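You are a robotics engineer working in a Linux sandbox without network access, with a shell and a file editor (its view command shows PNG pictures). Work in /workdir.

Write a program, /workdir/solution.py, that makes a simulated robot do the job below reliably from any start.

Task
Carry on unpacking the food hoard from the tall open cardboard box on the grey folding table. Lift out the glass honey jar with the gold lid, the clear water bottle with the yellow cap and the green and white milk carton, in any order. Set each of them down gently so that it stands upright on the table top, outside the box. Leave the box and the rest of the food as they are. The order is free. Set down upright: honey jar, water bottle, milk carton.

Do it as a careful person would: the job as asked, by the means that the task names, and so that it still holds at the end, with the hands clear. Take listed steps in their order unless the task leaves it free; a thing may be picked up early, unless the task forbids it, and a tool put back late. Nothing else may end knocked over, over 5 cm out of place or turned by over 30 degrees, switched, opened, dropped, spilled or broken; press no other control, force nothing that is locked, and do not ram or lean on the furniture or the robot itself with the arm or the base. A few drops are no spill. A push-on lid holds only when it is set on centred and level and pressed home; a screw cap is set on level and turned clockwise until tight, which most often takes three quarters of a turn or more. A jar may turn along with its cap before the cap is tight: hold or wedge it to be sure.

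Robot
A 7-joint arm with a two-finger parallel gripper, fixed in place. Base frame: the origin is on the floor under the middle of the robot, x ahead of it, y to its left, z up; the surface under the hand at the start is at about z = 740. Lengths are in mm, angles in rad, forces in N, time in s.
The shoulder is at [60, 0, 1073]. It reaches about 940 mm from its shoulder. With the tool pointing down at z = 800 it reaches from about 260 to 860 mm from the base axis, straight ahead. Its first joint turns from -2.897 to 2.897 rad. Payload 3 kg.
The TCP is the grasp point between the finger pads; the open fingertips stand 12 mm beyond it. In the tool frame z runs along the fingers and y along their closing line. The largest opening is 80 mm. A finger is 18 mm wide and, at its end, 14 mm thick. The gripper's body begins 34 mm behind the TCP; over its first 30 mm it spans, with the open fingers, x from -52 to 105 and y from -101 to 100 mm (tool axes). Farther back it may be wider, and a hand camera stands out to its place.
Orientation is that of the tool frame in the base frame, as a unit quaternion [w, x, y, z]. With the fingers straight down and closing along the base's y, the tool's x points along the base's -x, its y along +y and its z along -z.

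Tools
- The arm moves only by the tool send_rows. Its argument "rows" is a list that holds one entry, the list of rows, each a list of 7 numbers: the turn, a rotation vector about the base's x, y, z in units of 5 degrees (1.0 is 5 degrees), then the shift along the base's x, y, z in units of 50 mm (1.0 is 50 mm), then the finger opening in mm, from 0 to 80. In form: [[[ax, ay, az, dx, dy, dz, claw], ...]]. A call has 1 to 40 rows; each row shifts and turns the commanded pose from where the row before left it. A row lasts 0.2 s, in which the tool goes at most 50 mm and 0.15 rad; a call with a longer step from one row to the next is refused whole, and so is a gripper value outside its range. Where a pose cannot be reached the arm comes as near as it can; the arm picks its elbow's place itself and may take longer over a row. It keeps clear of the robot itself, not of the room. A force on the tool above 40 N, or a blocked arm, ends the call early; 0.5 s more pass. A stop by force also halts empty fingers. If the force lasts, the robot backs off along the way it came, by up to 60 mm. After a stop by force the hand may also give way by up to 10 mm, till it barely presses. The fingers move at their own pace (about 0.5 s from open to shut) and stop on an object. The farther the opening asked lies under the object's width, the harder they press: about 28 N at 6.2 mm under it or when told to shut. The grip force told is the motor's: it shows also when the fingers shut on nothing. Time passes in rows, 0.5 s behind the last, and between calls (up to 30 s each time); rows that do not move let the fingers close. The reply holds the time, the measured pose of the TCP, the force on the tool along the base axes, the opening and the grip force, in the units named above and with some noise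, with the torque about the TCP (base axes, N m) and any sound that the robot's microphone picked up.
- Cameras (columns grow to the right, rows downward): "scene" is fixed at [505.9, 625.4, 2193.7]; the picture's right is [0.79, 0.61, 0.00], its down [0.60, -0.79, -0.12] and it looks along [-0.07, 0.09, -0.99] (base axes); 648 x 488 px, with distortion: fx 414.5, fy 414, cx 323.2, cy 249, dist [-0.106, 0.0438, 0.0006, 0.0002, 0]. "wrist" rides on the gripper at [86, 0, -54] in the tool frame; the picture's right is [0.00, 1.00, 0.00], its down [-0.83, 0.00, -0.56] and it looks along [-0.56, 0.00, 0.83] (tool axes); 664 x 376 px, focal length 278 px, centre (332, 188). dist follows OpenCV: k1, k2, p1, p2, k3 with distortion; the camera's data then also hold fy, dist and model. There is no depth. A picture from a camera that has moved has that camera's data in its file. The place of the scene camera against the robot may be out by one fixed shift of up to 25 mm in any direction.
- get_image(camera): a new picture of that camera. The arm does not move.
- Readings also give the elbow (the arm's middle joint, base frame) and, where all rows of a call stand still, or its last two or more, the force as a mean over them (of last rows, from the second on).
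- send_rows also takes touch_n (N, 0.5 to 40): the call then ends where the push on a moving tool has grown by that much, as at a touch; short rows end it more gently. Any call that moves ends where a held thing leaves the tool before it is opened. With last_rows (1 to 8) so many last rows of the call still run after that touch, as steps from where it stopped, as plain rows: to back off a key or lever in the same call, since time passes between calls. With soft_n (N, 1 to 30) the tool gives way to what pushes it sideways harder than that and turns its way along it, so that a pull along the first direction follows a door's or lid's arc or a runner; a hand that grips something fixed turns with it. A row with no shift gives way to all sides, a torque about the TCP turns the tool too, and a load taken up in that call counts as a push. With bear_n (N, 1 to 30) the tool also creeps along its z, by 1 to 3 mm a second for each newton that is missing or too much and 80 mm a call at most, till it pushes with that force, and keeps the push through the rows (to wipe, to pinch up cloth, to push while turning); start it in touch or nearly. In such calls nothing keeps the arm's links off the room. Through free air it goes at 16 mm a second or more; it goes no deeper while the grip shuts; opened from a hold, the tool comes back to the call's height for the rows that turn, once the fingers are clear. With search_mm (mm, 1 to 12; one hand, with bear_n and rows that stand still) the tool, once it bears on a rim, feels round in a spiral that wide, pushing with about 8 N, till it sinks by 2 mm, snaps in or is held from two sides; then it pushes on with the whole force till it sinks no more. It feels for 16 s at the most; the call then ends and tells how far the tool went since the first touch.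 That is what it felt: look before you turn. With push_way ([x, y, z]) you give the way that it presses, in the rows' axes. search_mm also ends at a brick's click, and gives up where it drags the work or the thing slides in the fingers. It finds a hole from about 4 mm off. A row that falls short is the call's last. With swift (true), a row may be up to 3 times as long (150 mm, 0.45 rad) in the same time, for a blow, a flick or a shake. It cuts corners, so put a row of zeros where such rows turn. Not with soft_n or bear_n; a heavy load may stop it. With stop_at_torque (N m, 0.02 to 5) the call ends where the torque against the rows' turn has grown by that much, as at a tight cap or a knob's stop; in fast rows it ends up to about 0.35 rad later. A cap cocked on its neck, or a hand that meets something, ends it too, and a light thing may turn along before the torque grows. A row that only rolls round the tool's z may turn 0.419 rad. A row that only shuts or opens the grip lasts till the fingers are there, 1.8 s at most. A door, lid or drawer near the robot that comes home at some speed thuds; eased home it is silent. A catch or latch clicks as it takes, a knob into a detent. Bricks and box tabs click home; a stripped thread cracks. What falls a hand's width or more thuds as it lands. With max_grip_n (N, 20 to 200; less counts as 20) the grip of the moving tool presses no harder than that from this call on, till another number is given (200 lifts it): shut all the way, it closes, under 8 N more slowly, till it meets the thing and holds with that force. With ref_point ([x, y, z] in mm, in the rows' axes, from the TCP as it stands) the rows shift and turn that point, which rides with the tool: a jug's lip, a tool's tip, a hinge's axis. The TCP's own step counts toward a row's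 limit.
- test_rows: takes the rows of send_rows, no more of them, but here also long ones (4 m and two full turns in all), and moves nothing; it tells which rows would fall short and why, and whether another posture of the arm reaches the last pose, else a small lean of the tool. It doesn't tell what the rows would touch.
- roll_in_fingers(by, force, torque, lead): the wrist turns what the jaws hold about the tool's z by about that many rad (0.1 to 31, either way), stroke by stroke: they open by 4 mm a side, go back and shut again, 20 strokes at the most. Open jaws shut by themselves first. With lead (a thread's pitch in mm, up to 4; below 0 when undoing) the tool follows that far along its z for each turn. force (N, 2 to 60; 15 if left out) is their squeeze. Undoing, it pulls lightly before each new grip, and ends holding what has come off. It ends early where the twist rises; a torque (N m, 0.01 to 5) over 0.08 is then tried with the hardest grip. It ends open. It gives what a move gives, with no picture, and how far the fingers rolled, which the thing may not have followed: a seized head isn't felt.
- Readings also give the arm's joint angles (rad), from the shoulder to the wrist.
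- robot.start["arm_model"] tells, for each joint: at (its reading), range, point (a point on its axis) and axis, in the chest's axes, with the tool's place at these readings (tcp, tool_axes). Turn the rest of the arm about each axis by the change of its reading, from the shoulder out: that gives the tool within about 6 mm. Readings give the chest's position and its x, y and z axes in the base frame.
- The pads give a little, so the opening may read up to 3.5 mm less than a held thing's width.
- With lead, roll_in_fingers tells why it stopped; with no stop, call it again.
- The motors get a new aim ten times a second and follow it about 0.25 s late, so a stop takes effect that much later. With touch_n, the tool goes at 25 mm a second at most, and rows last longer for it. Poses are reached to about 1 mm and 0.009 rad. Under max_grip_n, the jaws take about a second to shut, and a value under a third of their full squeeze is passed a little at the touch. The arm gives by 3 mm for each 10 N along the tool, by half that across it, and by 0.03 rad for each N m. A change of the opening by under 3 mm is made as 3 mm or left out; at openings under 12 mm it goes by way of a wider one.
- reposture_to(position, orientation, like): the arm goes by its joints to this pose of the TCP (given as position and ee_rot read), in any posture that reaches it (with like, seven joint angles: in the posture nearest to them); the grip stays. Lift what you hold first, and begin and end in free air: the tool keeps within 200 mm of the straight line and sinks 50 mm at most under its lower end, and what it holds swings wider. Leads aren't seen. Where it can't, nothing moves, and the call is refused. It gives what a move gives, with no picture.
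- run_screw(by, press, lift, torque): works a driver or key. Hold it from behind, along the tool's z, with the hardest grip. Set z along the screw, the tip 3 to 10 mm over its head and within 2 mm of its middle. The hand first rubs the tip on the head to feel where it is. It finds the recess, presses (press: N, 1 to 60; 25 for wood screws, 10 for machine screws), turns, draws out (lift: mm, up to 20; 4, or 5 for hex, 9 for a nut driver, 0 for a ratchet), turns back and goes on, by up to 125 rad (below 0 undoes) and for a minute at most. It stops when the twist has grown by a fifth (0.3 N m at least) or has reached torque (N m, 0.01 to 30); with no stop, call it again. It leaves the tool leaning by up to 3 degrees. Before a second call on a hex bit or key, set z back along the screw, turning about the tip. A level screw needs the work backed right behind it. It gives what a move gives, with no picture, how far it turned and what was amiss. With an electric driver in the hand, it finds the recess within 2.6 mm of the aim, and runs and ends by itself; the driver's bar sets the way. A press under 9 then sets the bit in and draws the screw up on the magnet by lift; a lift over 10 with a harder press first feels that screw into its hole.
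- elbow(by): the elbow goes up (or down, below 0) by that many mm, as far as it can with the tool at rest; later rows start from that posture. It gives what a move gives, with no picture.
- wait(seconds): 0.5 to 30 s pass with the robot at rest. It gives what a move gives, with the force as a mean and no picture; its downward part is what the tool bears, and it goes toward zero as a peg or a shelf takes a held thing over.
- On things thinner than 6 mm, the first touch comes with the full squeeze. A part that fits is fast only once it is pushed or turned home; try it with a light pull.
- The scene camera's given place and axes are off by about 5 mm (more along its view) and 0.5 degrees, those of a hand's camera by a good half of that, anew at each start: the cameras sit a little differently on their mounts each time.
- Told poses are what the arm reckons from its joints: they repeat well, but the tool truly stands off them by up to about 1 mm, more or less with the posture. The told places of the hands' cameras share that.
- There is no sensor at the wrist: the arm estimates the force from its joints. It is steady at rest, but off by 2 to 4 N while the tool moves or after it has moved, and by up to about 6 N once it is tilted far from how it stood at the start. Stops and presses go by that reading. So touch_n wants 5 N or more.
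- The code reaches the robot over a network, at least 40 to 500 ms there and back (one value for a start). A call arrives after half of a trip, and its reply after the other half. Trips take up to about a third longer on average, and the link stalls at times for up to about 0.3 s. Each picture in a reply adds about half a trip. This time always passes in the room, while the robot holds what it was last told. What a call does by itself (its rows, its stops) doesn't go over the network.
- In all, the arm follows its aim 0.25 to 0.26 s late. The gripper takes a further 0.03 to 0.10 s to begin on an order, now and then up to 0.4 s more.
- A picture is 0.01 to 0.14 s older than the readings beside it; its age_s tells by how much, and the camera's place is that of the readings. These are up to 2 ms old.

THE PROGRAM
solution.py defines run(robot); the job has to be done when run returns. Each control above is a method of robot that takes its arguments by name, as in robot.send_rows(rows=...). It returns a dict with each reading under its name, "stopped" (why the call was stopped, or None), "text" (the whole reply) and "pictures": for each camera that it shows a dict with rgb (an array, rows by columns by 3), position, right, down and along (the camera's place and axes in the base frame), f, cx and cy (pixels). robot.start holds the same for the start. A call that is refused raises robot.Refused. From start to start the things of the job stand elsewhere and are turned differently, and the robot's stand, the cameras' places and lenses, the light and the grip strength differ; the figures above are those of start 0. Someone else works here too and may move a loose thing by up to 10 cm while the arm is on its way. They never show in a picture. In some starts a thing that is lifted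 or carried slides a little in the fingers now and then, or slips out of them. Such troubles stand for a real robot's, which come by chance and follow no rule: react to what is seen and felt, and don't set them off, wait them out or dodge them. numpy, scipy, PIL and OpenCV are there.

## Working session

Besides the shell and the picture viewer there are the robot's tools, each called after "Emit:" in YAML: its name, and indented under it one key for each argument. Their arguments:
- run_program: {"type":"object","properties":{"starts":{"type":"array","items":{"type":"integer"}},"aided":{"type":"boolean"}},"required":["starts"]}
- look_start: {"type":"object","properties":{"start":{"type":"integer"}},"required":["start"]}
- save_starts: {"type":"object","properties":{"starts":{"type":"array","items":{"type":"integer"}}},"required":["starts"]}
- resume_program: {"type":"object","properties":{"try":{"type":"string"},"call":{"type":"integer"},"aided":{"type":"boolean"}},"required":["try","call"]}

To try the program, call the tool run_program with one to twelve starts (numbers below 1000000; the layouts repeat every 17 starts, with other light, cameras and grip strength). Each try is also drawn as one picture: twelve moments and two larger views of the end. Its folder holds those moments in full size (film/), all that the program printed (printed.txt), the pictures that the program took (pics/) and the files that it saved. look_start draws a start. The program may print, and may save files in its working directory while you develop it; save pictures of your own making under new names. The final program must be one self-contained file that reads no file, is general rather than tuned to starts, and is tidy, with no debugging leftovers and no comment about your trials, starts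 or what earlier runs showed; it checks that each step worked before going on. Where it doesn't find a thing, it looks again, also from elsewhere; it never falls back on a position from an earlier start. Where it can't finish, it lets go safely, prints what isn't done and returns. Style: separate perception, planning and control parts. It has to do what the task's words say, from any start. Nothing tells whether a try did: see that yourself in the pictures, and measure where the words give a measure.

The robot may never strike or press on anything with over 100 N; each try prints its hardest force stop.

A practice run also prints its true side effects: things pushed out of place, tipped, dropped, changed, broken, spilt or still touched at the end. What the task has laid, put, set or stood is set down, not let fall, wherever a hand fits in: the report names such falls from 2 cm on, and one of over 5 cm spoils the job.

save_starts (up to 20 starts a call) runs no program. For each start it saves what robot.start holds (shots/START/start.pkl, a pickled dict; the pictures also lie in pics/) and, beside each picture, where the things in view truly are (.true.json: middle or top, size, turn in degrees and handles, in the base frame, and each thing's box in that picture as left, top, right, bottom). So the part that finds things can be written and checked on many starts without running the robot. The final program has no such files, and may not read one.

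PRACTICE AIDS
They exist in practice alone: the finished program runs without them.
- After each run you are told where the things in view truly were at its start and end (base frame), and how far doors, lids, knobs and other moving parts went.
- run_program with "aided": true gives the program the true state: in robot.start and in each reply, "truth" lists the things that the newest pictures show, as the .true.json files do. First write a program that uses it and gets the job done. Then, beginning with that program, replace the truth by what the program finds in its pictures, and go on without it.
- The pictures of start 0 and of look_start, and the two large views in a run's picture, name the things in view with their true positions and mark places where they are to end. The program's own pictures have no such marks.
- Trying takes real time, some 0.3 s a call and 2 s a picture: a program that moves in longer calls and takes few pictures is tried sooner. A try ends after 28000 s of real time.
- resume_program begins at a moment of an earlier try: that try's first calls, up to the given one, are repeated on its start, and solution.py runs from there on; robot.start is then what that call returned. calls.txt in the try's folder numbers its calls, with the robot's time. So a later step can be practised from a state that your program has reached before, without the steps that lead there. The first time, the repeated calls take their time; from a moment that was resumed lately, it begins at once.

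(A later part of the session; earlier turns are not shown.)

```bash
cd /workdir; ls; ls dev dev/src; wc -l dev/src/*; cat dev/build.sh; cat dev/src/00_head.py
```

```text
dev
pics
runs
shots
solution.py
start0
dev:
aided_main.py
brief.sh
build.sh
cam.py
data.py
devtail.py
exp.sh
exphead.py
explib.py
replay.py
slides.py
src
testplan.py
testsee.py
truthstub.py

dev/src:
00_head.py
10_see.py
20_plan.py
30_hand.py
40_main.py
  154 dev/src/00_head.py
  382 dev/src/10_see.py
  406 dev/src/20_plan.py
  109 dev/src/30_hand.py
  282 dev/src/40_main.py
 1333 total
#!/bin/bash
cd /workdir
cat dev/src/*.py > solution.py
[ "$1" = dev ] && cat dev/devtail.py >> solution.py
python -m py_compile solution.py && python -m pyflakes solution.py 2>/dev/null; wc -l solution.py; rm -rf __pycache__
"""Lift the honey jar, the water bottle and the milk carton out of the box and stand them on the table.

Lengths are in mm, angles in rad, forces in N; places are in the robot's base frame.
"""
import itertools
from dataclasses import dataclass, replace

import cv2
import numpy as np
from scipy import ndimage
from scipy.spatial.transform import Rotation

# ======================================================================================
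# The things
# ======================================================================================

TABLE_Z = 740.0
UP = np.array([0.0, 0.0, 1.0])


def heading_vector(angle):
    angle = np.asarray(angle, float)
    return np.stack([np.cos(angle), np.sin(angle), np.zeros_like(angle)], -1)


def wrap(angle, period=2 * np.pi):
    return (angle + period / 2) % period - period / 2


def prism(centre, yaw, half_length, half_width, radius, low, high):
    """An upright prism over a rectangle that is grown by a radius."""
    return [centre[0], centre[1], yaw, half_length, half_width, radius, low, high]


def clearance(centres, sizes, prisms):
    """Least distance between bodies and upright prisms, for each pose.

    centres is (poses, bodies, 3); sizes gives each body as an upright cylinder with a rounded skin:
    (radius, half height, skin).
    """
    least = np.full(len(centres), np.inf)
    for x, y, yaw, half_length, half_width, radius, low, high in prisms:
        dx, dy = centres[..., 0] - x, centres[..., 1] - y
        u = np.abs(dx * np.cos(yaw) + dy * np.sin(yaw)) - half_length
        v = np.abs(dy * np.cos(yaw) - dx * np.sin(yaw)) - half_width
        level = np.hypot(np.maximum(u, 0), np.maximum(v, 0)) + np.minimum(np.maximum(u, v), 0) - radius - sizes[:, 0]
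        upright = np.abs(centres[..., 2] - (low + high) / 2) - (high - low) / 2 - sizes[:, 1]
        gap = np.hypot(np.maximum(level, 0), np.maximum(upright, 0)) + np.minimum(np.maximum(level, upright), 0)
        least = np.minimum(least, (gap - sizes[:, 2]).min(1))
    return least


@dataclass(frozen=True)
class Kind:
    name: str
    height: float        # from the foot to the top of the lid or cap
    parts: tuple         # (half length, half width, radius, low, high) above the foot
    grip_width: float
    grip_depths: tuple   # deepest and shallowest place of the pads' middle under the top

    @property
    def is_round(self):
        return self.parts[0][0] == 0

    @property
    def radius(self):
        half_length, half_width, radius = self.parts[0][:3]
        return float(np.hypot(half_length, half_width)) + radius


JAR = Kind("honey jar", 100.0, ((0, 0, 35, 0, 72), (0, 0, 30, 72, 100)), 70.0, (31.0, 9.0))
BOTTLE = Kind("water bottle", 217.0, ((0, 0, 32, 0, 160), (0, 0, 23, 160, 183), (0, 0, 16, 183, 217)),
              31.0, (23.0, 9.0))
CARTON = Kind("milk carton", 207.0, ((45, 30.5, 0, 0, 190), (0, 0, 15, 190, 207)), 61.0, (34.0, 14.0))
KINDS = (JAR, BOTTLE, CARTON)


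@dataclass(frozen=True)
class Thing:
    kind: Kind
    top: np.ndarray      # middle of the top of its lid or cap
    yaw: float = 0.0     # heading of its long side

    @property
    def foot_z(self):
        return self.top[2] - self.kind.height

    def prisms(self):
        return [prism(self.top, self.yaw, a, b, r, self.foot_z + low, self.foot_z + high)
                for a, b, r, low, high in self.kind.parts]

    def corners(self, margin):
        """Corners of a body that encloses the thing with a margin."""
        ring = (self.kind.radius + margin) * heading_vector(np.linspace(0, 2 * np.pi, 12, endpoint=False))
        return np.concatenate([self.top + ring, self.top + ring - self.kind.height * UP])

    def gap_to(self, prisms):
        """Least distance between the thing's body and the prisms."""
        a, b, radius, low, high = self.kind.parts[0]
        outline = {(u * a, v * b) for u in np.linspace(-1, 1, 13) for v in np.linspace(-1, 1, 9) if max(abs(u), abs(v)) == 1}
        ahead, side = heading_vector(self.yaw), heading_vector(self.yaw + np.pi / 2)
        middle = self.top + ((low + high) / 2 - self.kind.height) * UP
        centres = np.array([middle + u * ahead + v * side for u, v in outline])
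        return clearance(centres[None], np.tile([radius, (high - low) / 2, 0.0], (len(centres), 1)), prisms)[0]


@dataclass(frozen=True)
class Clutter:
    """Something on the table that is only to be kept clear of."""
    top: np.ndarray
    radius: float
    height: float

    def prisms(self):
        return [prism(self.top, 0.0, 0, 0, self.radius, self.top[2] - self.height, self.top[2])]


@dataclass(frozen=True)
class Box:
    """The open box; its lid lies folded out flat, with the tuck flap standing up at its edge."""
    centre: np.ndarray   # middle of the opening, at the height of the rim
    lid_heading: float

    HEIGHT, HALF_WIDTH, HALF_LENGTH, LID_WIDTH, FLAP_HEIGHT, WALL = 290.0, 74.0, 156.0, 142.0, 36.0, 4.0

    def local(self, points):
        offset = np.asarray(points)[..., :2] - self.centre[:2]
        c, s = np.cos(self.lid_heading), np.sin(self.lid_heading)
        return offset[..., 0] * c + offset[..., 1] * s, offset[..., 1] * c - offset[..., 0] * s

    def holds(self, point):
        across, along = self.local(point)
        return abs(across) < self.HALF_WIDTH and abs(along) < self.HALF_LENGTH

    def corners(self, margin):
        """Corners of the box's body, grown by a margin."""
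        out, side = heading_vector([self.lid_heading, self.lid_heading + np.pi / 2])
        return np.array([self.centre + u * (self.HALF_WIDTH + margin) * out + v * (self.HALF_LENGTH + margin) * side + z * UP
                         for u in (-1, 1) for v in (-1, 1) for z in (-self.HEIGHT, self.FLAP_HEIGHT)])

    def prisms(self, padding=0.0):
        """The walls, thickened outward by a padding, the lid and the flaps."""
        w, n, rim = self.HALF_WIDTH, self.HALF_LENGTH, self.centre[2]
        t, floor = (self.WALL + padding) / 2, rim - self.HEIGHT
        inset = self.WALL - t
        slabs = [(w - inset, 0, t, n, floor, rim), (inset - w, 0, t, n, floor, rim),
                 (0, n - inset, w, t, floor, rim), (0, inset - n, w, t, floor, rim),
                 (w + self.LID_WIDTH / 2, 0, self.LID_WIDTH / 2, n + 6, rim - 8, rim),
                 (w + self.LID_WIDTH, 0, 8, n + 6, rim - 8, rim + self.FLAP_HEIGHT),
                 (-w - 17, 0, 17, 32, rim - 35, rim)]
        out, side = heading_vector(self.lid_heading), heading_vector(self.lid_heading + np.pi / 2)
        return [prism(self.centre + u * out + v * side, self.lid_heading, a, b, 0, low, high)
                for u, v, a, b, low, high in slabs]
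```

```bash
cd /workdir; cat dev/src/10_see.py
```

```text
# ======================================================================================
# Perception
# ======================================================================================

def ramp(values, low, high):
    return np.clip((values - low) / (high - low), 0.0, 1.0).astype(np.float32)


def white_balanced(rgb):
    """Scales the colours so that the bright, nearly grey surfaces (table, fingers) are grey."""
    rgb = rgb.astype(np.float32)
    high, low = rgb.max(2), rgb.min(2)
    grey = (high - low < 0.24 * high) & (high > 90) & (high < 250)
    if grey.mean() > 0.02:
        reference = np.median(rgb[grey] / rgb[grey].mean(1, keepdims=True), axis=0)
        rgb = np.minimum(rgb / reference, 255 / reference.max()).astype(np.float32)
    return rgb


class View:
    """One picture with its camera, and how much each pixel looks like the materials of the job."""

    def __init__(self, picture):
        self.position = np.array(picture["position"], float)
        self.axes = np.array([picture["right"], picture["down"], picture["along"]], float)
        self.focal = np.array([picture["f"], picture.get("fy", picture["f"])], float)
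        self.middle = np.array([picture["cx"], picture["cy"]], float) - 0.5
        self.distortion = np.array(picture.get("dist", np.zeros(5)), float)
        self.rgb = cv2.GaussianBlur(white_balanced(picture["rgb"]), (0, 0), 0.7)
        self.seen = np.ones(self.rgb.shape[:2], np.float32)
        red, green, blue = self.rgb.transpose(2, 0, 1)
        hue, saturation, value = cv2.cvtColor(self.rgb, cv2.COLOR_RGB2HSV).transpose(2, 0, 1)
        self.saturation, self.value = saturation, value
        self.yellowness = np.minimum(red, green) - blue - 0.8 * np.abs(red - green)
        self.greenness = green - np.maximum(red, blue) - np.maximum(red - blue, 0)
        self.yellow = ramp(self.yellowness / (value + 40), 0.07, 0.15)
        self.green = ramp(self.greenness / (value + 40), 0.08, 0.2)
        self.lime = ramp(hue, 60, 68) * ramp(hue, 112, 100) * ramp(saturation, 0.35, 0.45) * ramp(value, 15, 30)
        self.card = (ramp(hue, 10, 18) * ramp(hue, 46, 39) * ramp(saturation, 0.14, 0.24)
                     * ramp(saturation, 0.8, 0.68) * ramp(value, 12, 30))

    def project(self, points):
        """Pixels of points; those behind the camera or far off its view land outside the picture."""
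        local = (np.asarray(points, float) - self.position) @ self.axes.T
        depth = np.maximum(local[..., 2], 1e-3)
        x, y = np.clip(local[..., 0] / depth, -2, 2), np.clip(local[..., 1] / depth, -2, 2)
        k1, k2, p1, p2, k3 = self.distortion
        r2 = np.minimum(x * x + y * y, 1.5)
        scale = 1 + r2 * (k1 + r2 * (k2 + r2 * k3))
        bent = [x * scale + 2 * p1 * x * y + p2 * (r2 + 2 * x * x), y * scale + p1 * (r2 + 2 * y * y) + 2 * p2 * x * y]
        return np.stack(bent, -1) * self.focal + self.middle

    def silhouette(self, points):
        """One where a convex body covers the picture, else zero."""
        return cv2.fillConvexPoly(np.zeros_like(self.seen), cv2.convexHull(self.project(points).astype(np.int32)), 1.0)

    def hide(self, points):
        """Marks what lies behind a convex body as not seen."""
        self.seen *= 1.0 - self.silhouette(points)

    @staticmethod
    def sample(image, pixels):
        """Values of an image at a two-dimensional array of pixels; zero outside it."""
        return cv2.remap(image, pixels.astype(np.float32), None, cv2.INTER_LINEAR)


class WristCamera:
    """Makes views of the hand's pictures; where the fingers appear tells how the camera sits on its mount."""

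    # Ends of the two seams between a finger's white shank and its dark pad: x, y beyond the pad's face, z.
    SEAMS = np.array([[(11.1, 8.0, 7.1), (11.1, 7.8, -6.1)], [(11.1, 6.2, -7.6), (11.1, -1.3, -15.3)]])
    FINGER = [(x, y, z) for x in (-15, 15) for y, z in ((-5, 17), (21, 17), (-5, -10), (24, -5), (2, -34), (42, -34))]
    MOST_SIGHTINGS = 7

    def __init__(self):
        self._offsets = []

    @staticmethod
    def _on_fingers(points, side, position, rotation, opening):
        return position + rotation.apply((np.reshape(points, (-1, 3)) + [0, opening / 2, 0]) * [1, side, 1])

    def _offset(self, view, position, rotation, opening):
        """The shift of the camera (tool axes) that lays the seams on the edges in the picture."""
        seams = np.linspace(self.SEAMS[:, 0], self.SEAMS[:, 1], 10, axis=1)
        white, dark = [np.concatenate([self._on_fingers(seams + [0, beside, 0], side, position, rotation, opening)
                                       for side in (-1, 1)]) for beside in (0.5, -0.5)]
        shade, offset = np.log(view.value + 20), np.zeros(3)
        for step, count in ((1.0, 10), (0.25, 5)):
            trials = offset + step * np.array(list(itertools.product(range(-count, count + 1), repeat=3)))
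            shifts = rotation.apply(trials)[:, None]
            contrast = view.sample(shade, view.project(white - shifts)) - view.sample(shade, view.project(dark - shifts))
            offset = trials[np.argmax(np.sqrt(np.maximum(contrast.reshape(-1, 4, 10).mean(2), 0)).sum(1))]
        return offset

    def calibrate(self, picture, position, rotation, opening):
        if len(self._offsets) < self.MOST_SIGHTINGS:
            self._offsets.append(self._offset(View(picture), position, rotation, opening))

    def view(self, picture, position, rotation, opening):
        view = View(picture)
        view.position += rotation.apply(np.median(self._offsets, axis=0))
        for side in (-1, 1):
            view.hide(self._on_fingers(self.FINGER, side, position, rotation, opening))
        return view


class Grid:
    """A level square of cells around a point."""

    def __init__(self, centre, half_size, cell):
        self.cell = cell
        steps = np.arange(-half_size, half_size + cell / 2, cell)
        self.xy = np.stack(np.meshgrid(centre[0] + steps, centre[1] + steps), -1)

    def at(self, z):
        return np.dstack([self.xy, np.full(self.xy.shape[:2], float(z))])

    def offsets(self, half_size):
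        """Offsets in x and y of a filter's cells from its middle."""
        steps = self.cell * np.arange(-int(half_size / self.cell), int(half_size / self.cell) + 1)
        return np.meshgrid(steps, steps)


def mean_under(image, seen, region):
    """Mean of the seen part of an image under a region laid on each cell, and the share that is seen."""
    kernel = (region / region.sum()).astype(np.float32)
    share = cv2.filter2D(seen, -1, kernel, borderType=cv2.BORDER_CONSTANT)
    return cv2.filter2D(image * seen, -1, kernel, borderType=cv2.BORDER_CONSTANT) / np.maximum(share, 0.05), share


def robust_fit(misfit, parameters, guess, stiffness, scale):
    """Gauss-Newton steps in which misfits far beyond the scale count little."""
    for _ in range(5):
        errors = misfit(parameters)
        slopes = np.column_stack([(misfit(parameters + 0.1 * step) - errors) / 0.1 for step in np.eye(len(parameters))])
        weighted = slopes.T / (1 + (errors / scale) ** 2)
        parameters = parameters - np.linalg.solve(weighted @ slopes + np.diag(stiffness ** 2),
                                                  weighted @ errors + stiffness ** 2 * (parameters - guess))
    return parameters


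def fit_outline(outline, guess, views, material, searches, stiffness):
    """Fits a model's outline to the places where a material ends.

    outline(parameters, view) gives points and their outward directions; searches are the distances
    (mm) within which an edge is sought, round by round; stiffness ties each parameter to its guess.
    Returns the parameters and the share of the outline in sight that lies on an edge.
    """
    parameters, support = np.array(guess, float), 0.0
    for search in searches:
        edges = [find_edges(*outline(parameters, view), view, material(view), search) for view in views]
        if sum(len(edge[0]) for edge in edges) < 12:
            return parameters, 0.0

        def misfit(trial, start=parameters, edges=edges):
            return np.concatenate([np.sum((view.project(outline(trial, view, start)[0][index]) - pixels) * normals, 1)
                                   for view, (index, pixels, normals, _) in zip(views, edges)])

        parameters = robust_fit(misfit, parameters, guess, stiffness, 0.25 * search + 0.3)
        support = np.sum(np.abs(misfit(parameters)) < 1.5) / sum(edge[3] for edge in edges)
    return parameters, support


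def find_edges(points, outward, view, material, search):
    """Where the material falls off most steeply near each point of an outline."""
    pixels = view.project(points)
    across = view.project(points + np.cross(UP, outward)) - pixels
    normals = np.stack([across[:, 1], -across[:, 0]], 1) / np.maximum(np.linalg.norm(across, axis=1, keepdims=True), 1e-6)
    normals *= np.sign(np.sum(normals * (view.project(points + outward) - pixels), 1, keepdims=True))
    reach = max(search * view.focal[0] / np.linalg.norm(points.mean(0) - view.position), 2.0)
    steps = np.arange(-np.ceil(reach) - 1, np.ceil(reach) + 1.1, 0.25)
    lines = pixels[:, None] + steps[:, None] * normals[:, None]
    profile = View.sample(material, lines)
    fall = profile[:, :-8] - profile[:, 8:]
    best = np.argmax(fall * (1 - 0.3 * (steps[4:-4] / reach) ** 2), 1)
    strength = fall[np.arange(len(fall)), best]
    in_sight = View.sample(view.seen, lines).min(1) > 0.99
    index = np.flatnonzero(in_sight & (strength > 7) & (best > 0) & (best < fall.shape[1] - 1))
    return index, lines[index, best[index] + 4], normals[index], int(in_sight.sum())


def rectangle_outline(half_length, half_width, count):
    """Points on a rectangle's four sides and their outward directions, as (along, across) pairs."""
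    run = np.linspace(-0.88, 0.88, count)
    ones = np.ones(count)
    points = np.concatenate([np.column_stack(pair) for pair in ((ones, run), (-ones, run), (run, ones), (run, -ones))])
    return points * [half_length, half_width], np.trunc(points)


class CapFinder:
    """Finds a thing by its round yellow or gold top."""

    def __init__(self, kind, radius, depth, height):
        self.kind, self.radius, self.height = kind, radius, height
        self.depth = depth                                 # of the rounded upper edge, under the top
        self.inside, self.outside = (0.45 * radius, radius - 1.0), (radius + 3.0, radius + 11.0)

    @staticmethod
    def colour(view):
        return view.yellow

    def _outline(self, top, view, frozen=None):
        outward = heading_vector(np.linspace(0, 2 * np.pi, 48, endpoint=False))
        faces_camera = outward @ (view.position - (top if frozen is None else frozen)) > self.radius
        return top + self.radius * outward - (self.depth + self.height * faces_camera[:, None]) * UP, outward

    def refine(self, thing, views, searches=(6.0, 3.0, 1.5), z_stiffness=0.05):
        top, support = fit_outline(self._outline, thing.top, views, lambda view: view.yellowness, searches,
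                                   np.array([0.01, 0.01, z_stiffness]))
        return replace(thing, top=top), support

    def guess(self, face, views):
        return Thing(self.kind, face + self.depth * UP)


class CartonFinder:
    """Finds the carton by its green top face."""

    kind = CARTON
    half_length, half_width, depth = 45.8, 29.1, 15.0
    inside, outside = (20.0, 30.0), (56.0, 68.0)

    @staticmethod
    def colour(view):
        return view.green

    def _outline(self, parameters, view, frozen=None):
        points, outward = rectangle_outline(self.half_length, self.half_width, 14)
        plane = heading_vector([parameters[3] / 50, parameters[3] / 50 + np.pi / 2])
        return parameters[:3] + points @ plane, outward @ plane

    def refine(self, thing, views, searches=(8.0, 4.0, 2.0, 1.5), z_stiffness=0.05):
        guess = np.append(thing.top - self.depth * UP, thing.yaw * 50)
        fitted, support = fit_outline(self._outline, guess, views, lambda view: view.greenness, searches,
                                      np.array([0.01, 0.01, z_stiffness, 0.01]))
        return replace(thing, top=fitted[:3] + self.depth * UP, yaw=fitted[3] / 50), support

    def guess(self, face, views):
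        def contrast(yaw):
            total = 0.0
            for view in views:
                points, outward = self._outline(np.append(face, yaw * 50), view)
                colour = View.sample(view.green, view.project([points - 5 * outward, points + 7 * outward]))
                total += np.sum(colour[0] - colour[1])
            return total
        return Thing(CARTON, face + self.depth * UP, max(np.radians(np.arange(0, 180, 5)), key=contrast))


FINDERS = {JAR: CapFinder(JAR, 28.0, 1.1, 16.0), BOTTLE: CapFinder(BOTTLE, 15.0, 1.1, 18.0), CARTON: CartonFinder()}
LEAST_SUPPORT = 0.5


def find_thing(kind, views, grid, tops):
    """Seeks a thing with its top at one of some heights over a grid; returns it or None."""
    finder = FINDERS[kind]
    distance = np.hypot(*grid.offsets(finder.outside[1]))
    inside, outside = [((distance >= low) & (distance <= high)) for low, high in (finder.inside, finder.outside)]
    best, face = 0.0, None
    for top in tops:
        points = grid.at(top - finder.depth)
        total = weight = 0.0
        for view in views:
            pixels = view.project(points)
            colour, seen = View.sample(finder.colour(view), pixels), View.sample(view.seen, pixels)
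            within, share = mean_under(colour, seen, inside)
            total = total + share * (within - mean_under(colour, seen, outside)[0])
            weight = weight + share
        score = total / np.maximum(weight, min(len(views), 1.6))
        if score.max() > best:
            best, face = score.max(), points.reshape(-1, 3)[np.argmax(score)]
    if best < 0.35:
        return None
    thing, support = finder.refine(finder.guess(face, views), views)
    return thing if support > LEAST_SUPPORT else None


def match_box(view, grid):
    """The box that best explains the cardboard in one view, and how well (0 to 1)."""
    points = grid.at(TABLE_Z + Box.HEIGHT)
    pixels = view.project(points)
    card, seen = View.sample(view.card, pixels), View.sample(view.seen, pixels)
    lit = np.percentile(view.value[view.card > 0.8], 75) if (view.card > 0.8).any() else 255.0
    value = View.sample(view.value, pixels) / lit
    lid = card * ramp(value, 0.45, 0.7)
    goods = View.sample(np.maximum(view.yellow, view.green), pixels)
    hollow = np.maximum(card * ramp(value, 0.75, 0.5), goods)
    x, y = grid.offsets(290.0)
    best, box = -1.0, None
    for heading in np.radians(np.arange(0, 360, 6)):
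        across, along = Box(np.zeros(3), heading).local(np.dstack([x, y]))
        off = np.maximum(np.abs(along) - Box.HALF_LENGTH, np.abs(across - Box.LID_WIDTH / 2) - Box.HALF_WIDTH - Box.LID_WIDTH / 2)
        on_lid, lid_share = mean_under(lid, seen, (off < 0) & (across > Box.HALF_WIDTH))
        within, share = mean_under(hollow - lid, seen, (off < 0) & (across < Box.HALF_WIDTH))
        around = mean_under(card, seen, (off > 3) & (off < 40))[0]
        score = (on_lid + within - around) / 1.7 * ramp(np.minimum(share, lid_share), 0.2, 0.7)
        if score.max() > best:
            best, box = score.max(), Box(points.reshape(-1, 3)[np.argmax(score)], heading)
    return box, best


def refine_box(box, views):
    """Fits the outer edge of the box's rim in views from over its opening; None if it is not there."""
    points, outward = rectangle_outline(Box.HALF_WIDTH, Box.HALF_LENGTH, 24)
    free = (outward[:, 0] < 1) & ((outward[:, 0] == 0) | (np.abs(points[:, 1]) > 45))
    points = points @ [[0.95, -0.03], [-0.025, 0.981]] + [0.0, 1.7]      # the card is warped inward at the rim

    def outline(parameters, view, frozen=None):
        plane = heading_vector([parameters[3] / 150, parameters[3] / 150 + np.pi / 2])
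        return parameters[:3] + points[free] @ plane, outward[free] @ plane

    fitted, support = fit_outline(outline, np.append(box.centre, box.lid_heading * 150), views,
                                  lambda view: 60 * view.card, (16.0, 8.0, 4.0, 3.0), np.array([0.01, 0.01, 0.5, 0.01]))
    return Box(fitted[:3], fitted[3] / 150) if support > 0.35 else None


def find_lamp(views):
    """Upright cylinders round the space that looks lime green in all the views that show it."""
    grid, heights = Grid(np.zeros(2), 1300.0, 20.0), TABLE_Z + np.arange(20.0, 420.0, 25.0)
    limes = [cv2.dilate(view.lime, np.ones((13, 13))) for view in views]
    clutter = []
    for z in heights:
        pixels = [view.project(grid.at(z)) for view in views]
        seen = np.array([view.sample(view.seen, spots) > 0.9 for view, spots in zip(views, pixels)])
        lime = np.array([view.sample(image, spots) > 0.5 for view, image, spots in zip(views, limes, pixels)])
        parts, count = ndimage.label((seen.sum(0) > 1) & (lime | ~seen).all(0))
        for cells in (grid.xy[parts == label] for label in range(1, count + 1)):
            if len(cells) >= 12:
                centre, radius = cv2.minEnclosingCircle(cells.astype(np.float32))
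                clutter.append(Clutter(np.array([*centre, z + 12.5]), radius, 25.0))
    return clutter


class TableMap:
    """How far each place on the table top is from its edge and from everything that is not bare table."""

    def __init__(self, views, standing=(), earlier=None):
        """The known things that stand on the table leave it as bare as an earlier map found it."""
        self.grid = Grid(np.zeros(2), 1200.0, 5.0)
        was_bare = earlier is not None and earlier.room > 0
        self.room = np.max([self._room(view, standing, was_bare) for view in views], axis=0)

    def _room(self, view, standing, was_bare):
        pixels = view.project(self.grid.at(TABLE_Z))
        bare = View.sample(self._bare(view), pixels) > 0.9
        for thing in standing:
            bare |= was_bare & (View.sample(view.silhouette(thing.corners(20.0)), pixels) > 0)
        parts, _ = ndimage.label(bare)
        areas = np.bincount(parts.ravel()) * self.grid.cell ** 2
        return ndimage.distance_transform_edt(bare & (areas[parts] > 200.0 ** 2)) * self.grid.cell

    @staticmethod
    def _bare(view):
        """Smooth, grey, bright pixels, with the specks and stains among them."""
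        grey = (view.saturation < 0.2) & (view.seen > 0)
        if not (grey & (view.value > 60)).any():
            return np.zeros_like(view.seen)
        grey &= view.value > 0.42 * np.percentile(view.value[grey & (view.value > 60)], 70)
        pixel_size = (view.position[2] - TABLE_Z) / view.focal[0]

        shade = np.log(cv2.GaussianBlur(view.value, (0, 0), 0.8) + 10)
        slope = np.hypot(cv2.Sobel(shade, -1, 1, 0), cv2.Sobel(shade, -1, 0, 1)) / 8
        flaws, count = ndimage.label(ndimage.binary_dilation((slope > 0.019) | ~grey))
        sizes = np.array([0] + [max(part.stop - part.start for part in flaw) for flaw in ndimage.find_objects(flaws)])
        coloured = np.bincount(flaws[(view.saturation > 0.25) | (view.seen == 0)], minlength=count + 1) > 0
        harmless = (sizes * pixel_size < 90.0) & ~coloured
        harmless[0] = True

        # Red print on a pale ground is the lid of a white pack, whose own edges may be too faint to see.
        red, green, blue = view.rgb.transpose(2, 0, 1)
        redness = (red - green - np.maximum(green - blue, 0)) / (view.value + 40)
        pale = cv2.erode(((view.saturation < 0.35) & (view.value > 60)).astype(np.float32), np.ones((7, 7)))
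        ink = pale * (redness - np.maximum(mean_under(redness, pale, np.ones((25, 25)))[0], 0) > 0.02)
        patch = int(30.0 / pixel_size) | 1
        ink = (ink > 0) & (cv2.blur(ink, (patch, patch)) > 0.06)
        printed = ndimage.distance_transform_edt(~ink) * pixel_size < 38.0 if ink.any() else ink
        return (harmless[flaws] & ~printed).astype(np.float32)

    def spots(self, least_room):
        """Places, a finger's width apart, that have this much room, and their room."""
        xy, room = self.grid.xy[::4, ::4], self.room[::4, ::4]
        return xy[room > least_room], room[room > least_room]
```

```bash
cd /workdir; cat dev/src/20_plan.py
```

```text
# ======================================================================================
# Planning
# ======================================================================================
# A pose is [x, y, z, heading, lean]: the TCP, the heading of the hand's camera side, and how far
# the fingers lean from straight down toward that heading. The closing line is always level.

PAD_MIDDLE, PAD_HALF = 3.0, 9.0      # the pads' middle beyond the TCP, and half their side
FULL_OPENING = 80.0
HOVER = 70.0                         # height above a grasp from which the hand comes down


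def tool_axes(poses):
    """Rotation matrices (columns: the tool's x, y, z) of poses."""
    poses = np.asarray(poses, float)
    ahead, lean = heading_vector(poses[..., 3]), poses[..., 4:5]
    z = ahead * np.sin(lean) - UP * np.cos(lean)
    x = ahead * np.cos(lean) + UP * np.sin(lean)
    return np.stack([x, np.cross(z, x), z], -1)


def shifted(pose, shift):
    return np.concatenate([pose[:3] + shift, pose[3:]])


def poses_along(waypoints, step=20.0):
    """Poses at short intervals on the straight legs between waypoints."""
    poses = [np.asarray(waypoints[0], float)[None]]
    for a, b in zip(waypoints, waypoints[1:]):
        length = max(np.linalg.norm(b[:3] - a[:3]), 150 * np.abs(b[3:] - a[3:]).max())
        poses.append(np.linspace(a, b, int(length / step) + 2)[1:])
    return np.concatenate(poses)


def lattice(xs, ys, zs, skin):
    return np.array([[x, y, z, skin] for x in xs for y in ys for z in zs], float)


class ArmModel:
    """Reach and bulk of the arm with its elbow up."""

    REACH_MARGIN, JOINT_MARGIN = 14.0, 0.12
    # Balls (x, y, z, radius) in the tool frame: the back of the hand, and its front in outline or in detail.
    HAND_BACK = np.concatenate([lattice((55, 72, 90), (0,), (-55,), 24), lattice((-42,), (-42,), (-128,), 36),
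                                lattice((0,), (0,), (-120, -155, -195, -235), 54)])
    HAND_OUTLINE = np.concatenate([lattice((0,), (-52, 52), (0, -20), 19), lattice((-40,), (0,), (-65,), 36),
                                   lattice((0,), np.linspace(-78, 78, 7), (-62,), 34)])
    HAND_DETAIL = np.concatenate([lattice((-20, -7, 7, 20), np.linspace(-100, 100, 17), (-34,), 3),
                                  lattice((-26, 26), np.linspace(-100, 100, 11), (-55, -80), 3),
                                  lattice((-53, -36), (-30, 0, 30), (-44, -64, -86), 3)])
    FINGER = ((12, 16), (3, 16), (-5, 17), (-23, 28))      # thickness along the tool's z
    # Balls (back along the forearm, to its left, radius) from the wrist on.
    FOREARM = np.array([(0, 0, 66), (60, 0, 64), (130, 0, 64), (200, 0, 66), (270, 0, 70), (340, 0, 80),
                        (0, 80, 58), (60, 85, 48), (130, 70, 46)], float)

    def __init__(self, start):
        model = start["arm_model"]
        points = np.array(model["point"]) + np.array(start["chest position"])
        tcp = np.array(model["tcp"]) + np.array(start["chest position"])
        self.shoulder, self.ranges = points[1], np.array(model["range"])
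        self.upper = np.linalg.norm(points[3] - points[1])
        self.fore = np.linalg.norm(points[5] - points[3])
        self.fore_bend = np.arccos(np.dot(points[5] - points[3], model["axis"][4]) / self.fore)
        to_wrist, tool_z = points[5] - tcp, np.array(model["tool_axes"][2])
        self.tool_length = -np.dot(to_wrist, tool_z)
        self.wrist_offset = np.linalg.norm(to_wrist + self.tool_length * tool_z)

    def bearing(self, points):
        offset = np.asarray(points)[..., :2] - self.shoulder[:2]
        return np.arctan2(offset[..., 1], offset[..., 0])

    def _posture(self, poses):
        """The wrist, the forearm's axis, the wrist's axis and whether the arm gets there."""
        axes = tool_axes(poses)
        z = axes[..., 2]
        hub = poses[:, :3] - self.tool_length * z
        outward = heading_vector(self.bearing(hub))
        outward -= z * np.sum(outward * z, 1, keepdims=True)
        outward /= np.linalg.norm(outward, axis=1, keepdims=True)
        wrist = hub - self.wrist_offset * outward
        span = wrist - self.shoulder
        distance = np.linalg.norm(span, axis=1)
        cosine = (self.fore ** 2 + distance ** 2 - self.upper ** 2) / (2 * self.fore * distance)
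        rise = np.arcsin(span[:, 2] / distance) - np.arccos(np.clip(cosine, -1, 1)) - self.fore_bend
        forearm = heading_vector(self.bearing(wrist)) * np.cos(rise)[:, None] + UP * np.sin(rise)[:, None]
        bend = np.arctan2(np.sum(forearm * outward, 1), np.sum(forearm * z, 1))
        twist = -np.pi - (poses[:, 3] - self.bearing(hub))
        reached = ((distance < self.upper + self.fore - self.REACH_MARGIN) & (distance > 0.38 * (self.upper + self.fore))
                   & (bend > self.ranges[5, 0] + 2 * self.JOINT_MARGIN)
                   & (twist > self.ranges[6, 0] + self.JOINT_MARGIN) & (twist < self.ranges[6, 1] - self.JOINT_MARGIN))
        return wrist, forearm, np.cross(outward, z), reached

    def reaches(self, poses):
        return self._posture(np.atleast_2d(poses))[3]

    def above(self, poses, height):
        """Poses at a height over the given ones, drawn in toward the robot as far as the reach demands."""
        poses = np.array(poses, ndmin=2)
        poses[:, 2] = height
        for _ in range(8):
            poses[:, :3] -= 20.0 * ~self.reaches(poses)[:, None] * heading_vector(self.bearing(poses))
        return poses

    def clearance(self, poses, prisms, opening=None):
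        """Clearance of the whole arm, minus infinity where it does not reach; in detail if an opening is given."""
        poses = np.atleast_2d(poses)
        front = [self.HAND_OUTLINE] if opening is None else [self.HAND_DETAIL] + [
            lattice((-PAD_HALF, 0, PAD_HALF), side * (opening / 2 + np.linspace(0, thick, 6)), (z,), 0)
            for side in (-1, 1) for z, thick in self.FINGER]
        hand = np.concatenate([self.HAND_BACK, *front])
        wrist, forearm, left, reached = self._posture(poses)
        centres = np.concatenate([poses[:, None, :3] + hand[:, :3] @ tool_axes(poses).transpose(0, 2, 1),
                                  wrist[:, None] - self.FOREARM[:, :1] * forearm[:, None]
                                  + self.FOREARM[:, 1:2] * left[:, None]], axis=1)
        radii = np.concatenate([hand[:, 3], self.FOREARM[:, 2]])
        gaps = np.full(len(poses), -np.inf)
        if reached.any():
            gaps[reached] = clearance(centres[reached], np.column_stack([0 * radii, 0 * radii, radii]), prisms)
        return gaps


class ViewPlanner:
    """Chooses poses from which the hand's camera looks straight down, and the ways between them."""

    CAMERA, CAMERA_LEAN = np.array([86.0, 0.0, -54.0]), np.radians(34.0)
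    WORK_RING = (420.0, 900.0)      # distances from the shoulder at which things are set down
    VIEW_RADIUS, MOST_VIEWS = 260.0, 4

    def __init__(self, arm):
        self.arm = arm

    def pose_over(self, spot, height):
        """The pose with the camera over a spot, or as near to that as the arm reaches."""
        bearing = self.arm.bearing(spot)
        radii = np.arange(300.0, 1000.0, 10.0)
        cameras = [*self.arm.shoulder[:2], height] + radii[:, None] * heading_vector(bearing)
        poses = np.column_stack([cameras - tool_axes([0, 0, 0, bearing, self.CAMERA_LEAN]) @ self.CAMERA,
                                 np.tile([bearing, self.CAMERA_LEAN], (len(radii), 1))])
        miss = np.linalg.norm(cameras[:, :2] - spot[:2], axis=1)
        return poses[np.argmin(np.where(self.arm.reaches(poses), miss, np.inf))]

    def swing(self, start, goal, step):
        """Waypoints on an arc round the shoulder, at most a step of bearing apart."""
        ends = np.array([start, goal])
        bearings = self.arm.bearing(ends)
        radii = np.linalg.norm(ends[:, :2] - self.arm.shoulder[:2], axis=1)
        count = int(abs(bearings[1] - bearings[0]) / step) + 2
        poses = np.linspace(start, goal, count)
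        poses[:, :2] = self.arm.shoulder[:2] + (np.linspace(*radii, count)[:, None]
                                                * heading_vector(np.linspace(*bearings, count))[:, :2])
        return list(poses[1:])

    def table_spots(self, table):
        """A few spots from over which all the free table within reach is seen."""
        free = table.spots(45.0)[0]
        distance = np.linalg.norm(free - self.arm.shoulder[:2], axis=1)
        free = free[(distance > self.WORK_RING[0]) & (distance < self.WORK_RING[1])]
        covers = np.linalg.norm(free[:, None] - free, axis=2) < self.VIEW_RADIUS
        unseen, spots = np.ones(len(free), bool), []
        while unseen.sum() > 2 and len(spots) < self.MOST_VIEWS:
            group = unseen & covers[np.argmax(covers[:, unseen].sum(1))]
            spots.append(free[group].mean(0))
            unseen &= ~group
        return spots

    def side_spot(self, clutter, box):
        """A spot beyond the nearest clutter, from which its depth shows; None if all of it is out of reach."""
        distances = [np.linalg.norm(part.top[:2] - self.arm.shoulder[:2]) - part.radius for part in clutter]
        if min(distances, default=np.inf) > self.WORK_RING[1] + 100.0:
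            return None
        bearing = self.arm.bearing(np.mean([part.top for part in clutter], axis=0))
        bearing += 0.3 * np.sign(wrap(bearing - self.arm.bearing(box.centre)))
        return (self.arm.shoulder + self.WORK_RING[1] * heading_vector(np.clip(bearing, -2.6, 2.6)))[:2]


@dataclass(frozen=True)
class Grasp:
    thing: Thing
    pose: np.ndarray
    opening: float
    shortfall: float     # how much shallower than the best it holds the thing
    stops_at_rim: bool   # the box's rim keeps the fingers from going deeper

    @property
    def hang(self):
        """How far the thing's foot is under the TCP."""
        return self.pose[2] - self.thing.foot_z

    def carried_to(self, pose):
        """The thing when the hand has taken it to a pose."""
        turn = pose[3] - self.pose[3]
        offset = Rotation.from_rotvec(turn * UP).apply(self.thing.top - self.pose[:3])
        return replace(self.thing, top=pose[:3] + offset, yaw=self.thing.yaw + turn)

    def load_clearance(self, poses, prisms):
        kind = self.thing.kind
        half_length, half_width = kind.parts[0][:2]
        offsets = np.array([0.0] if kind.is_round else [-half_length / 2, half_length / 2])
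        radius = kind.radius if kind.is_round else np.hypot(half_length / 2, half_width)
        middle = poses[:, :3] + (kind.height / 2 - self.hang) * UP
        centres = middle[:, None] + offsets[:, None] * heading_vector(poses[:, 3])[:, None]
        return clearance(centres, np.array([[radius, kind.height / 2, 0.0]] * len(offsets)), prisms)


@dataclass(frozen=True)
class Transfer:
    grasp: Grasp
    route: list          # poses from the lifted pose to just above the place
    place: np.ndarray    # the pose at which the thing stands on the table
    merit: float
    easing: tuple = None  # a grasp and a shift with which the thing has first to be set off the wall


def obstacles(box, things):
    return box.prisms() + [part for thing in things for part in thing.prisms()]


class GraspPlanner:
    """Finds how a thing can be held and lifted straight up."""

    LEANS = np.radians(np.arange(0, 51, 5))
    OVERFLY = 35.0       # gap between a carried thing's foot and what it passes over
    EASING = 15.0        # a thing that is shifted by this much in all still stands on what bore it

    def __init__(self, arm):
        self.arm = arm
        self._packed_at = {}

    def _headings(self, thing):
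        bearing = self.arm.bearing(thing.top)
        if thing.kind.is_round:
            return bearing + np.radians([0, -15, 15, -30, -60, -90, -120])
        nearest = bearing + wrap(thing.yaw - bearing, np.pi)
        return np.array([nearest, nearest - np.pi])

    def deepest(self, thing, heading, lean, box, others):
        """The deepest grasp with this heading and lean, or None."""
        kind = thing.kind
        finger = tool_axes([0, 0, 0, heading, lean])[:, 2]
        depths = np.arange(kind.grip_depths[0], kind.grip_depths[1] - 0.1, -1.0)
        poses = np.array([[*(thing.top - depth * UP - PAD_MIDDLE * finger), heading, lean] for depth in depths])
        options = []
        for opening in sorted({min(FULL_OPENING, kind.grip_width + slack) for slack in (24, 11)}, reverse=True):
            clear_of_box = self.arm.clearance(poses, box.prisms(padding=20.0), opening) > 0.9
            clear_of_things = self.arm.clearance(poses, [p for t in (thing, *others) for p in t.prisms()], opening) > 0.9
            for first in np.flatnonzero(clear_of_box & clear_of_things)[:1]:
                at_rim = first > 0 and bool(clear_of_things[first - 1])
                options.append(Grasp(thing, poses[first], opening, depths[0] - depths[first], at_rim))
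        return min(options, key=lambda grasp: grasp.shortfall + 2.5 * (grasp.opening < options[0].opening), default=None)

    def lifted(self, grasp, box):
        rise = box.centre[2] + self.OVERFLY - grasp.thing.foot_z if box.holds(grasp.thing.top) else 0.0
        return shifted(grasp.pose, max(rise, HOVER) * UP)

    def approach(self, pose, box):
        """Waypoints from above everything down to the hover over a pose."""
        hover = shifted(pose, HOVER * UP)
        return [self.arm.above(hover, max(hover[2] + 20.0, box.centre[2] + 110.0))[0], hover]

    def grasps(self, thing, box, others):
        """For each lean that serves, from the most upright hand on, the deepest grasp."""
        prisms = obstacles(box, others)
        for lean in self.LEANS:
            best = None
            for heading in self._headings(thing):
                rough = Grasp(thing, np.array([*(thing.top - thing.kind.grip_depths[1] * UP), heading, lean]), 0, 0, False)
                if not self.arm.reaches(shifted(self.lifted(rough, box), -20 * UP))[0]:
                    continue
                grasp = self.deepest(thing, heading, lean, box, others)
                if grasp is None or (best is not None and grasp.shortfall > best.shortfall - 2.5):
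                    continue
                way = poses_along([*self.approach(grasp.pose, box), grasp.pose, self.lifted(grasp, box)], 15.0)
                if self.arm.clearance(way, prisms, grasp.opening).min() > 0:
                    best = grasp
                    if best.shortfall < 3:
                        break
            if best is not None:
                yield best

    def easing(self, thing, box, others):
        """A grasp and a short level shift away from the wall that makes room for a deeper grasp, or None."""
        grasp = next(self.grasps(thing, box, others), None) if box.holds(thing.top) else None
        if grasp is None or not grasp.stops_at_rim:
            return None
        inward = tool_axes(grasp.pose)[:, 1]
        inward = inward * np.sign(np.dot(inward, box.centre - thing.top))
        origin = self._packed_at.setdefault(thing.kind, thing.top)
        shift = inward * (self.EASING - np.dot(thing.top - origin, inward))
        moved = replace(thing, top=thing.top + shift)
        if np.dot(shift, inward) < 2.0 or moved.gap_to(obstacles(box, others)) < 1.0:
            return None
        deeper = self.deepest(moved, grasp.pose[3], grasp.pose[4], box, others)
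        return (grasp, shift) if deeper is not None and deeper.shortfall < grasp.shortfall - 5 else None


class TransferPlanner:
    """Chooses places on the table, routes to them, and the order of the things."""

    LEAST_GAP, AMPLE_GAP = 15.0, 55.0
    LAST_DROP = 38.0     # the last part of the way down is plumb
    APART = 60.0         # places nearer to each other than this are not told apart

    def __init__(self, arm):
        self.arm = arm
        self.grasping = GraspPlanner(arm)

    def _gaps(self, grasp, poses, prisms):
        return np.minimum(self.arm.clearance(poses, prisms), grasp.load_clearance(poses, prisms))

    def route(self, grasp, start, place, prisms):
        """Waypoints from the lifted pose to just above the place, or None."""
        above_all = max(part[7] for part in prisms) + self.grasping.OVERFLY + grasp.hang
        inward = -heading_vector(self.arm.bearing(start))
        for height in sorted({start[2], max(start[2], above_all)}):
            descent = [self.arm.above(place, height)[0], shifted(place, self.LAST_DROP * UP)]
            for draw_in in (0.0, 50.0, 100.0):
                waypoints = [start, shifted(start, draw_in * inward + (height - start[2]) * UP), *descent]
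                poses = poses_along(waypoints, 15.0)
                gaps = self._gaps(grasp, poses, prisms)
                over_box = np.linalg.norm(poses[:, :2] - start[:2], axis=1) < 200
                if np.isfinite(gaps[0]) and np.all(gaps > np.where(over_box, min(27.0, gaps[0] - 2), self.LEAST_GAP)):
                    return waypoints
        return None

    def _way_down(self, grasp, places, height, prisms):
        """The least gap on the way down to each place."""
        low, high = places + [0, 0, self.LAST_DROP, 0, 0], self.arm.above(places, height)
        gaps = np.full(len(places), np.inf)
        for poses in (places, high, low, (low + high) / 2, (3 * low + high) / 4, (low + 3 * high) / 4):
            keep = gaps > self.LEAST_GAP
            if keep.any():
                gaps[keep] = np.minimum(gaps[keep], self._gaps(grasp, poses[keep], prisms))
        return gaps

    def places(self, grasp, start, box, table):
        """Poses that stand the thing on free table, with the gaps that the table and the box leave there."""
        spots, room = table.spots(grasp.thing.kind.radius + self.LEAST_GAP)
        turns = np.radians([0, -45, -90, -180] if grasp.pose[4] < 0.2 else [0])
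        places = np.concatenate([np.column_stack([spots, np.full(len(spots), TABLE_Z + grasp.hang),
                                                  self.arm.bearing(spots) + turn, np.full(len(spots), grasp.pose[4])])
                                 for turn in turns])
        gaps = np.minimum(np.tile(room, len(turns)) - grasp.thing.kind.radius,
                          self._way_down(grasp, places, start[2], box.prisms()))
        return places[gaps > self.LEAST_GAP], gaps[gaps > self.LEAST_GAP]

    def transfers(self, grasp, start, places, gaps, box, others):
        """Transfers to places well apart from each other, the best first."""
        on_table = [part for thing in others if not box.holds(thing.top) for part in thing.prisms()]
        if on_table and len(places):
            gaps = np.minimum(gaps, self._way_down(grasp, places, start[2], on_table))
        distance = np.linalg.norm(places[:, :2] - self.arm.shoulder[:2], axis=1)
        way = np.linalg.norm(places[:, :2] - start[:2], axis=1)
        merit = (np.minimum(gaps, self.AMPLE_GAP) - 0.02 * np.abs(distance - 740) - 0.015 * way - 12 * grasp.pose[4]
                 - 3 * np.abs(places[:, 3] - grasp.pose[3]))
        merit[gaps <= self.LEAST_GAP] = -np.inf
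        for _ in range(12):
            if not np.isfinite(merit).any():
                return
            index = np.argmax(merit)
            route = self.route(grasp, start, places[index], obstacles(box, others))
            if route is not None:
                yield Transfer(grasp, route, places[index], merit[index])
            merit[np.linalg.norm(places[:, :2] - places[index, :2], axis=1) < (self.APART / 2 if route is None else self.APART)] = -np.inf

    def _options(self, thing, box, neighbours, table, may_ease):
        """The easing of a thing, if any, and its grasps after that, each with its lifted pose and its places."""
        easing = self.grasping.easing(thing, box, neighbours) if may_ease else None
        if easing is not None:
            thing = replace(thing, top=thing.top + easing[1])
        grasps = list(itertools.islice(self.grasping.grasps(thing, box, neighbours), 0, 5, 2))
        starts = [self.grasping.lifted(grasp, box) for grasp in grasps]
        return easing, [(grasp, start, *self.places(grasp, start, box, table)) for grasp, start in zip(grasps, starts)]

    def _choice(self, easing, options, box, others, count):
        """The best transfers among all the grasps of a thing, to places well apart from each other."""
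        found = [replace(transfer, merit=transfer.merit - 1.5 * transfer.grasp.shortfall, easing=easing)
                 for option in options for transfer in itertools.islice(self.transfers(*option, box, others), count)]
        chosen = []
        for transfer in sorted(found, key=lambda option: -option.merit):
            if all(np.linalg.norm(transfer.place[:2] - other.place[:2]) >= self.APART for other in chosen):
                chosen.append(transfer)
        return chosen[:count]

    def sequence(self, waiting, box, standing, table, may_ease):
        """Transfers for as many of the waiting things as can be had, with deep grasps and ample gaps."""
        known = {}

        def rank(steps):
            merits = [step.merit for step in steps]
            return len(steps), sum(merits) + min(merits, default=0.0)

        def extend(waiting, placed, width):
            plans = [[]]
            for thing in waiting:
                rest = [other for other in waiting if other is not thing]
                key = (thing.kind, *(other.kind for other in rest))
                if key not in known:
                    known[key] = self._options(thing, box, rest + standing, table, may_ease)
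                for transfer in self._choice(*known[key], box, rest + standing + placed, width if rest else 1):
                    stood = transfer.grasp.carried_to(transfer.place)
                    plans.append([transfer] + extend(rest, placed + [stood], width // 2))
            return max(plans, key=rank)

        steps = extend(waiting, [], 3)
        is_cramped = len(steps) < len(waiting) or min(step.merit for step in steps) < self.LEAST_GAP + 10.0
        return extend(waiting, [], 7) if is_cramped else steps
```

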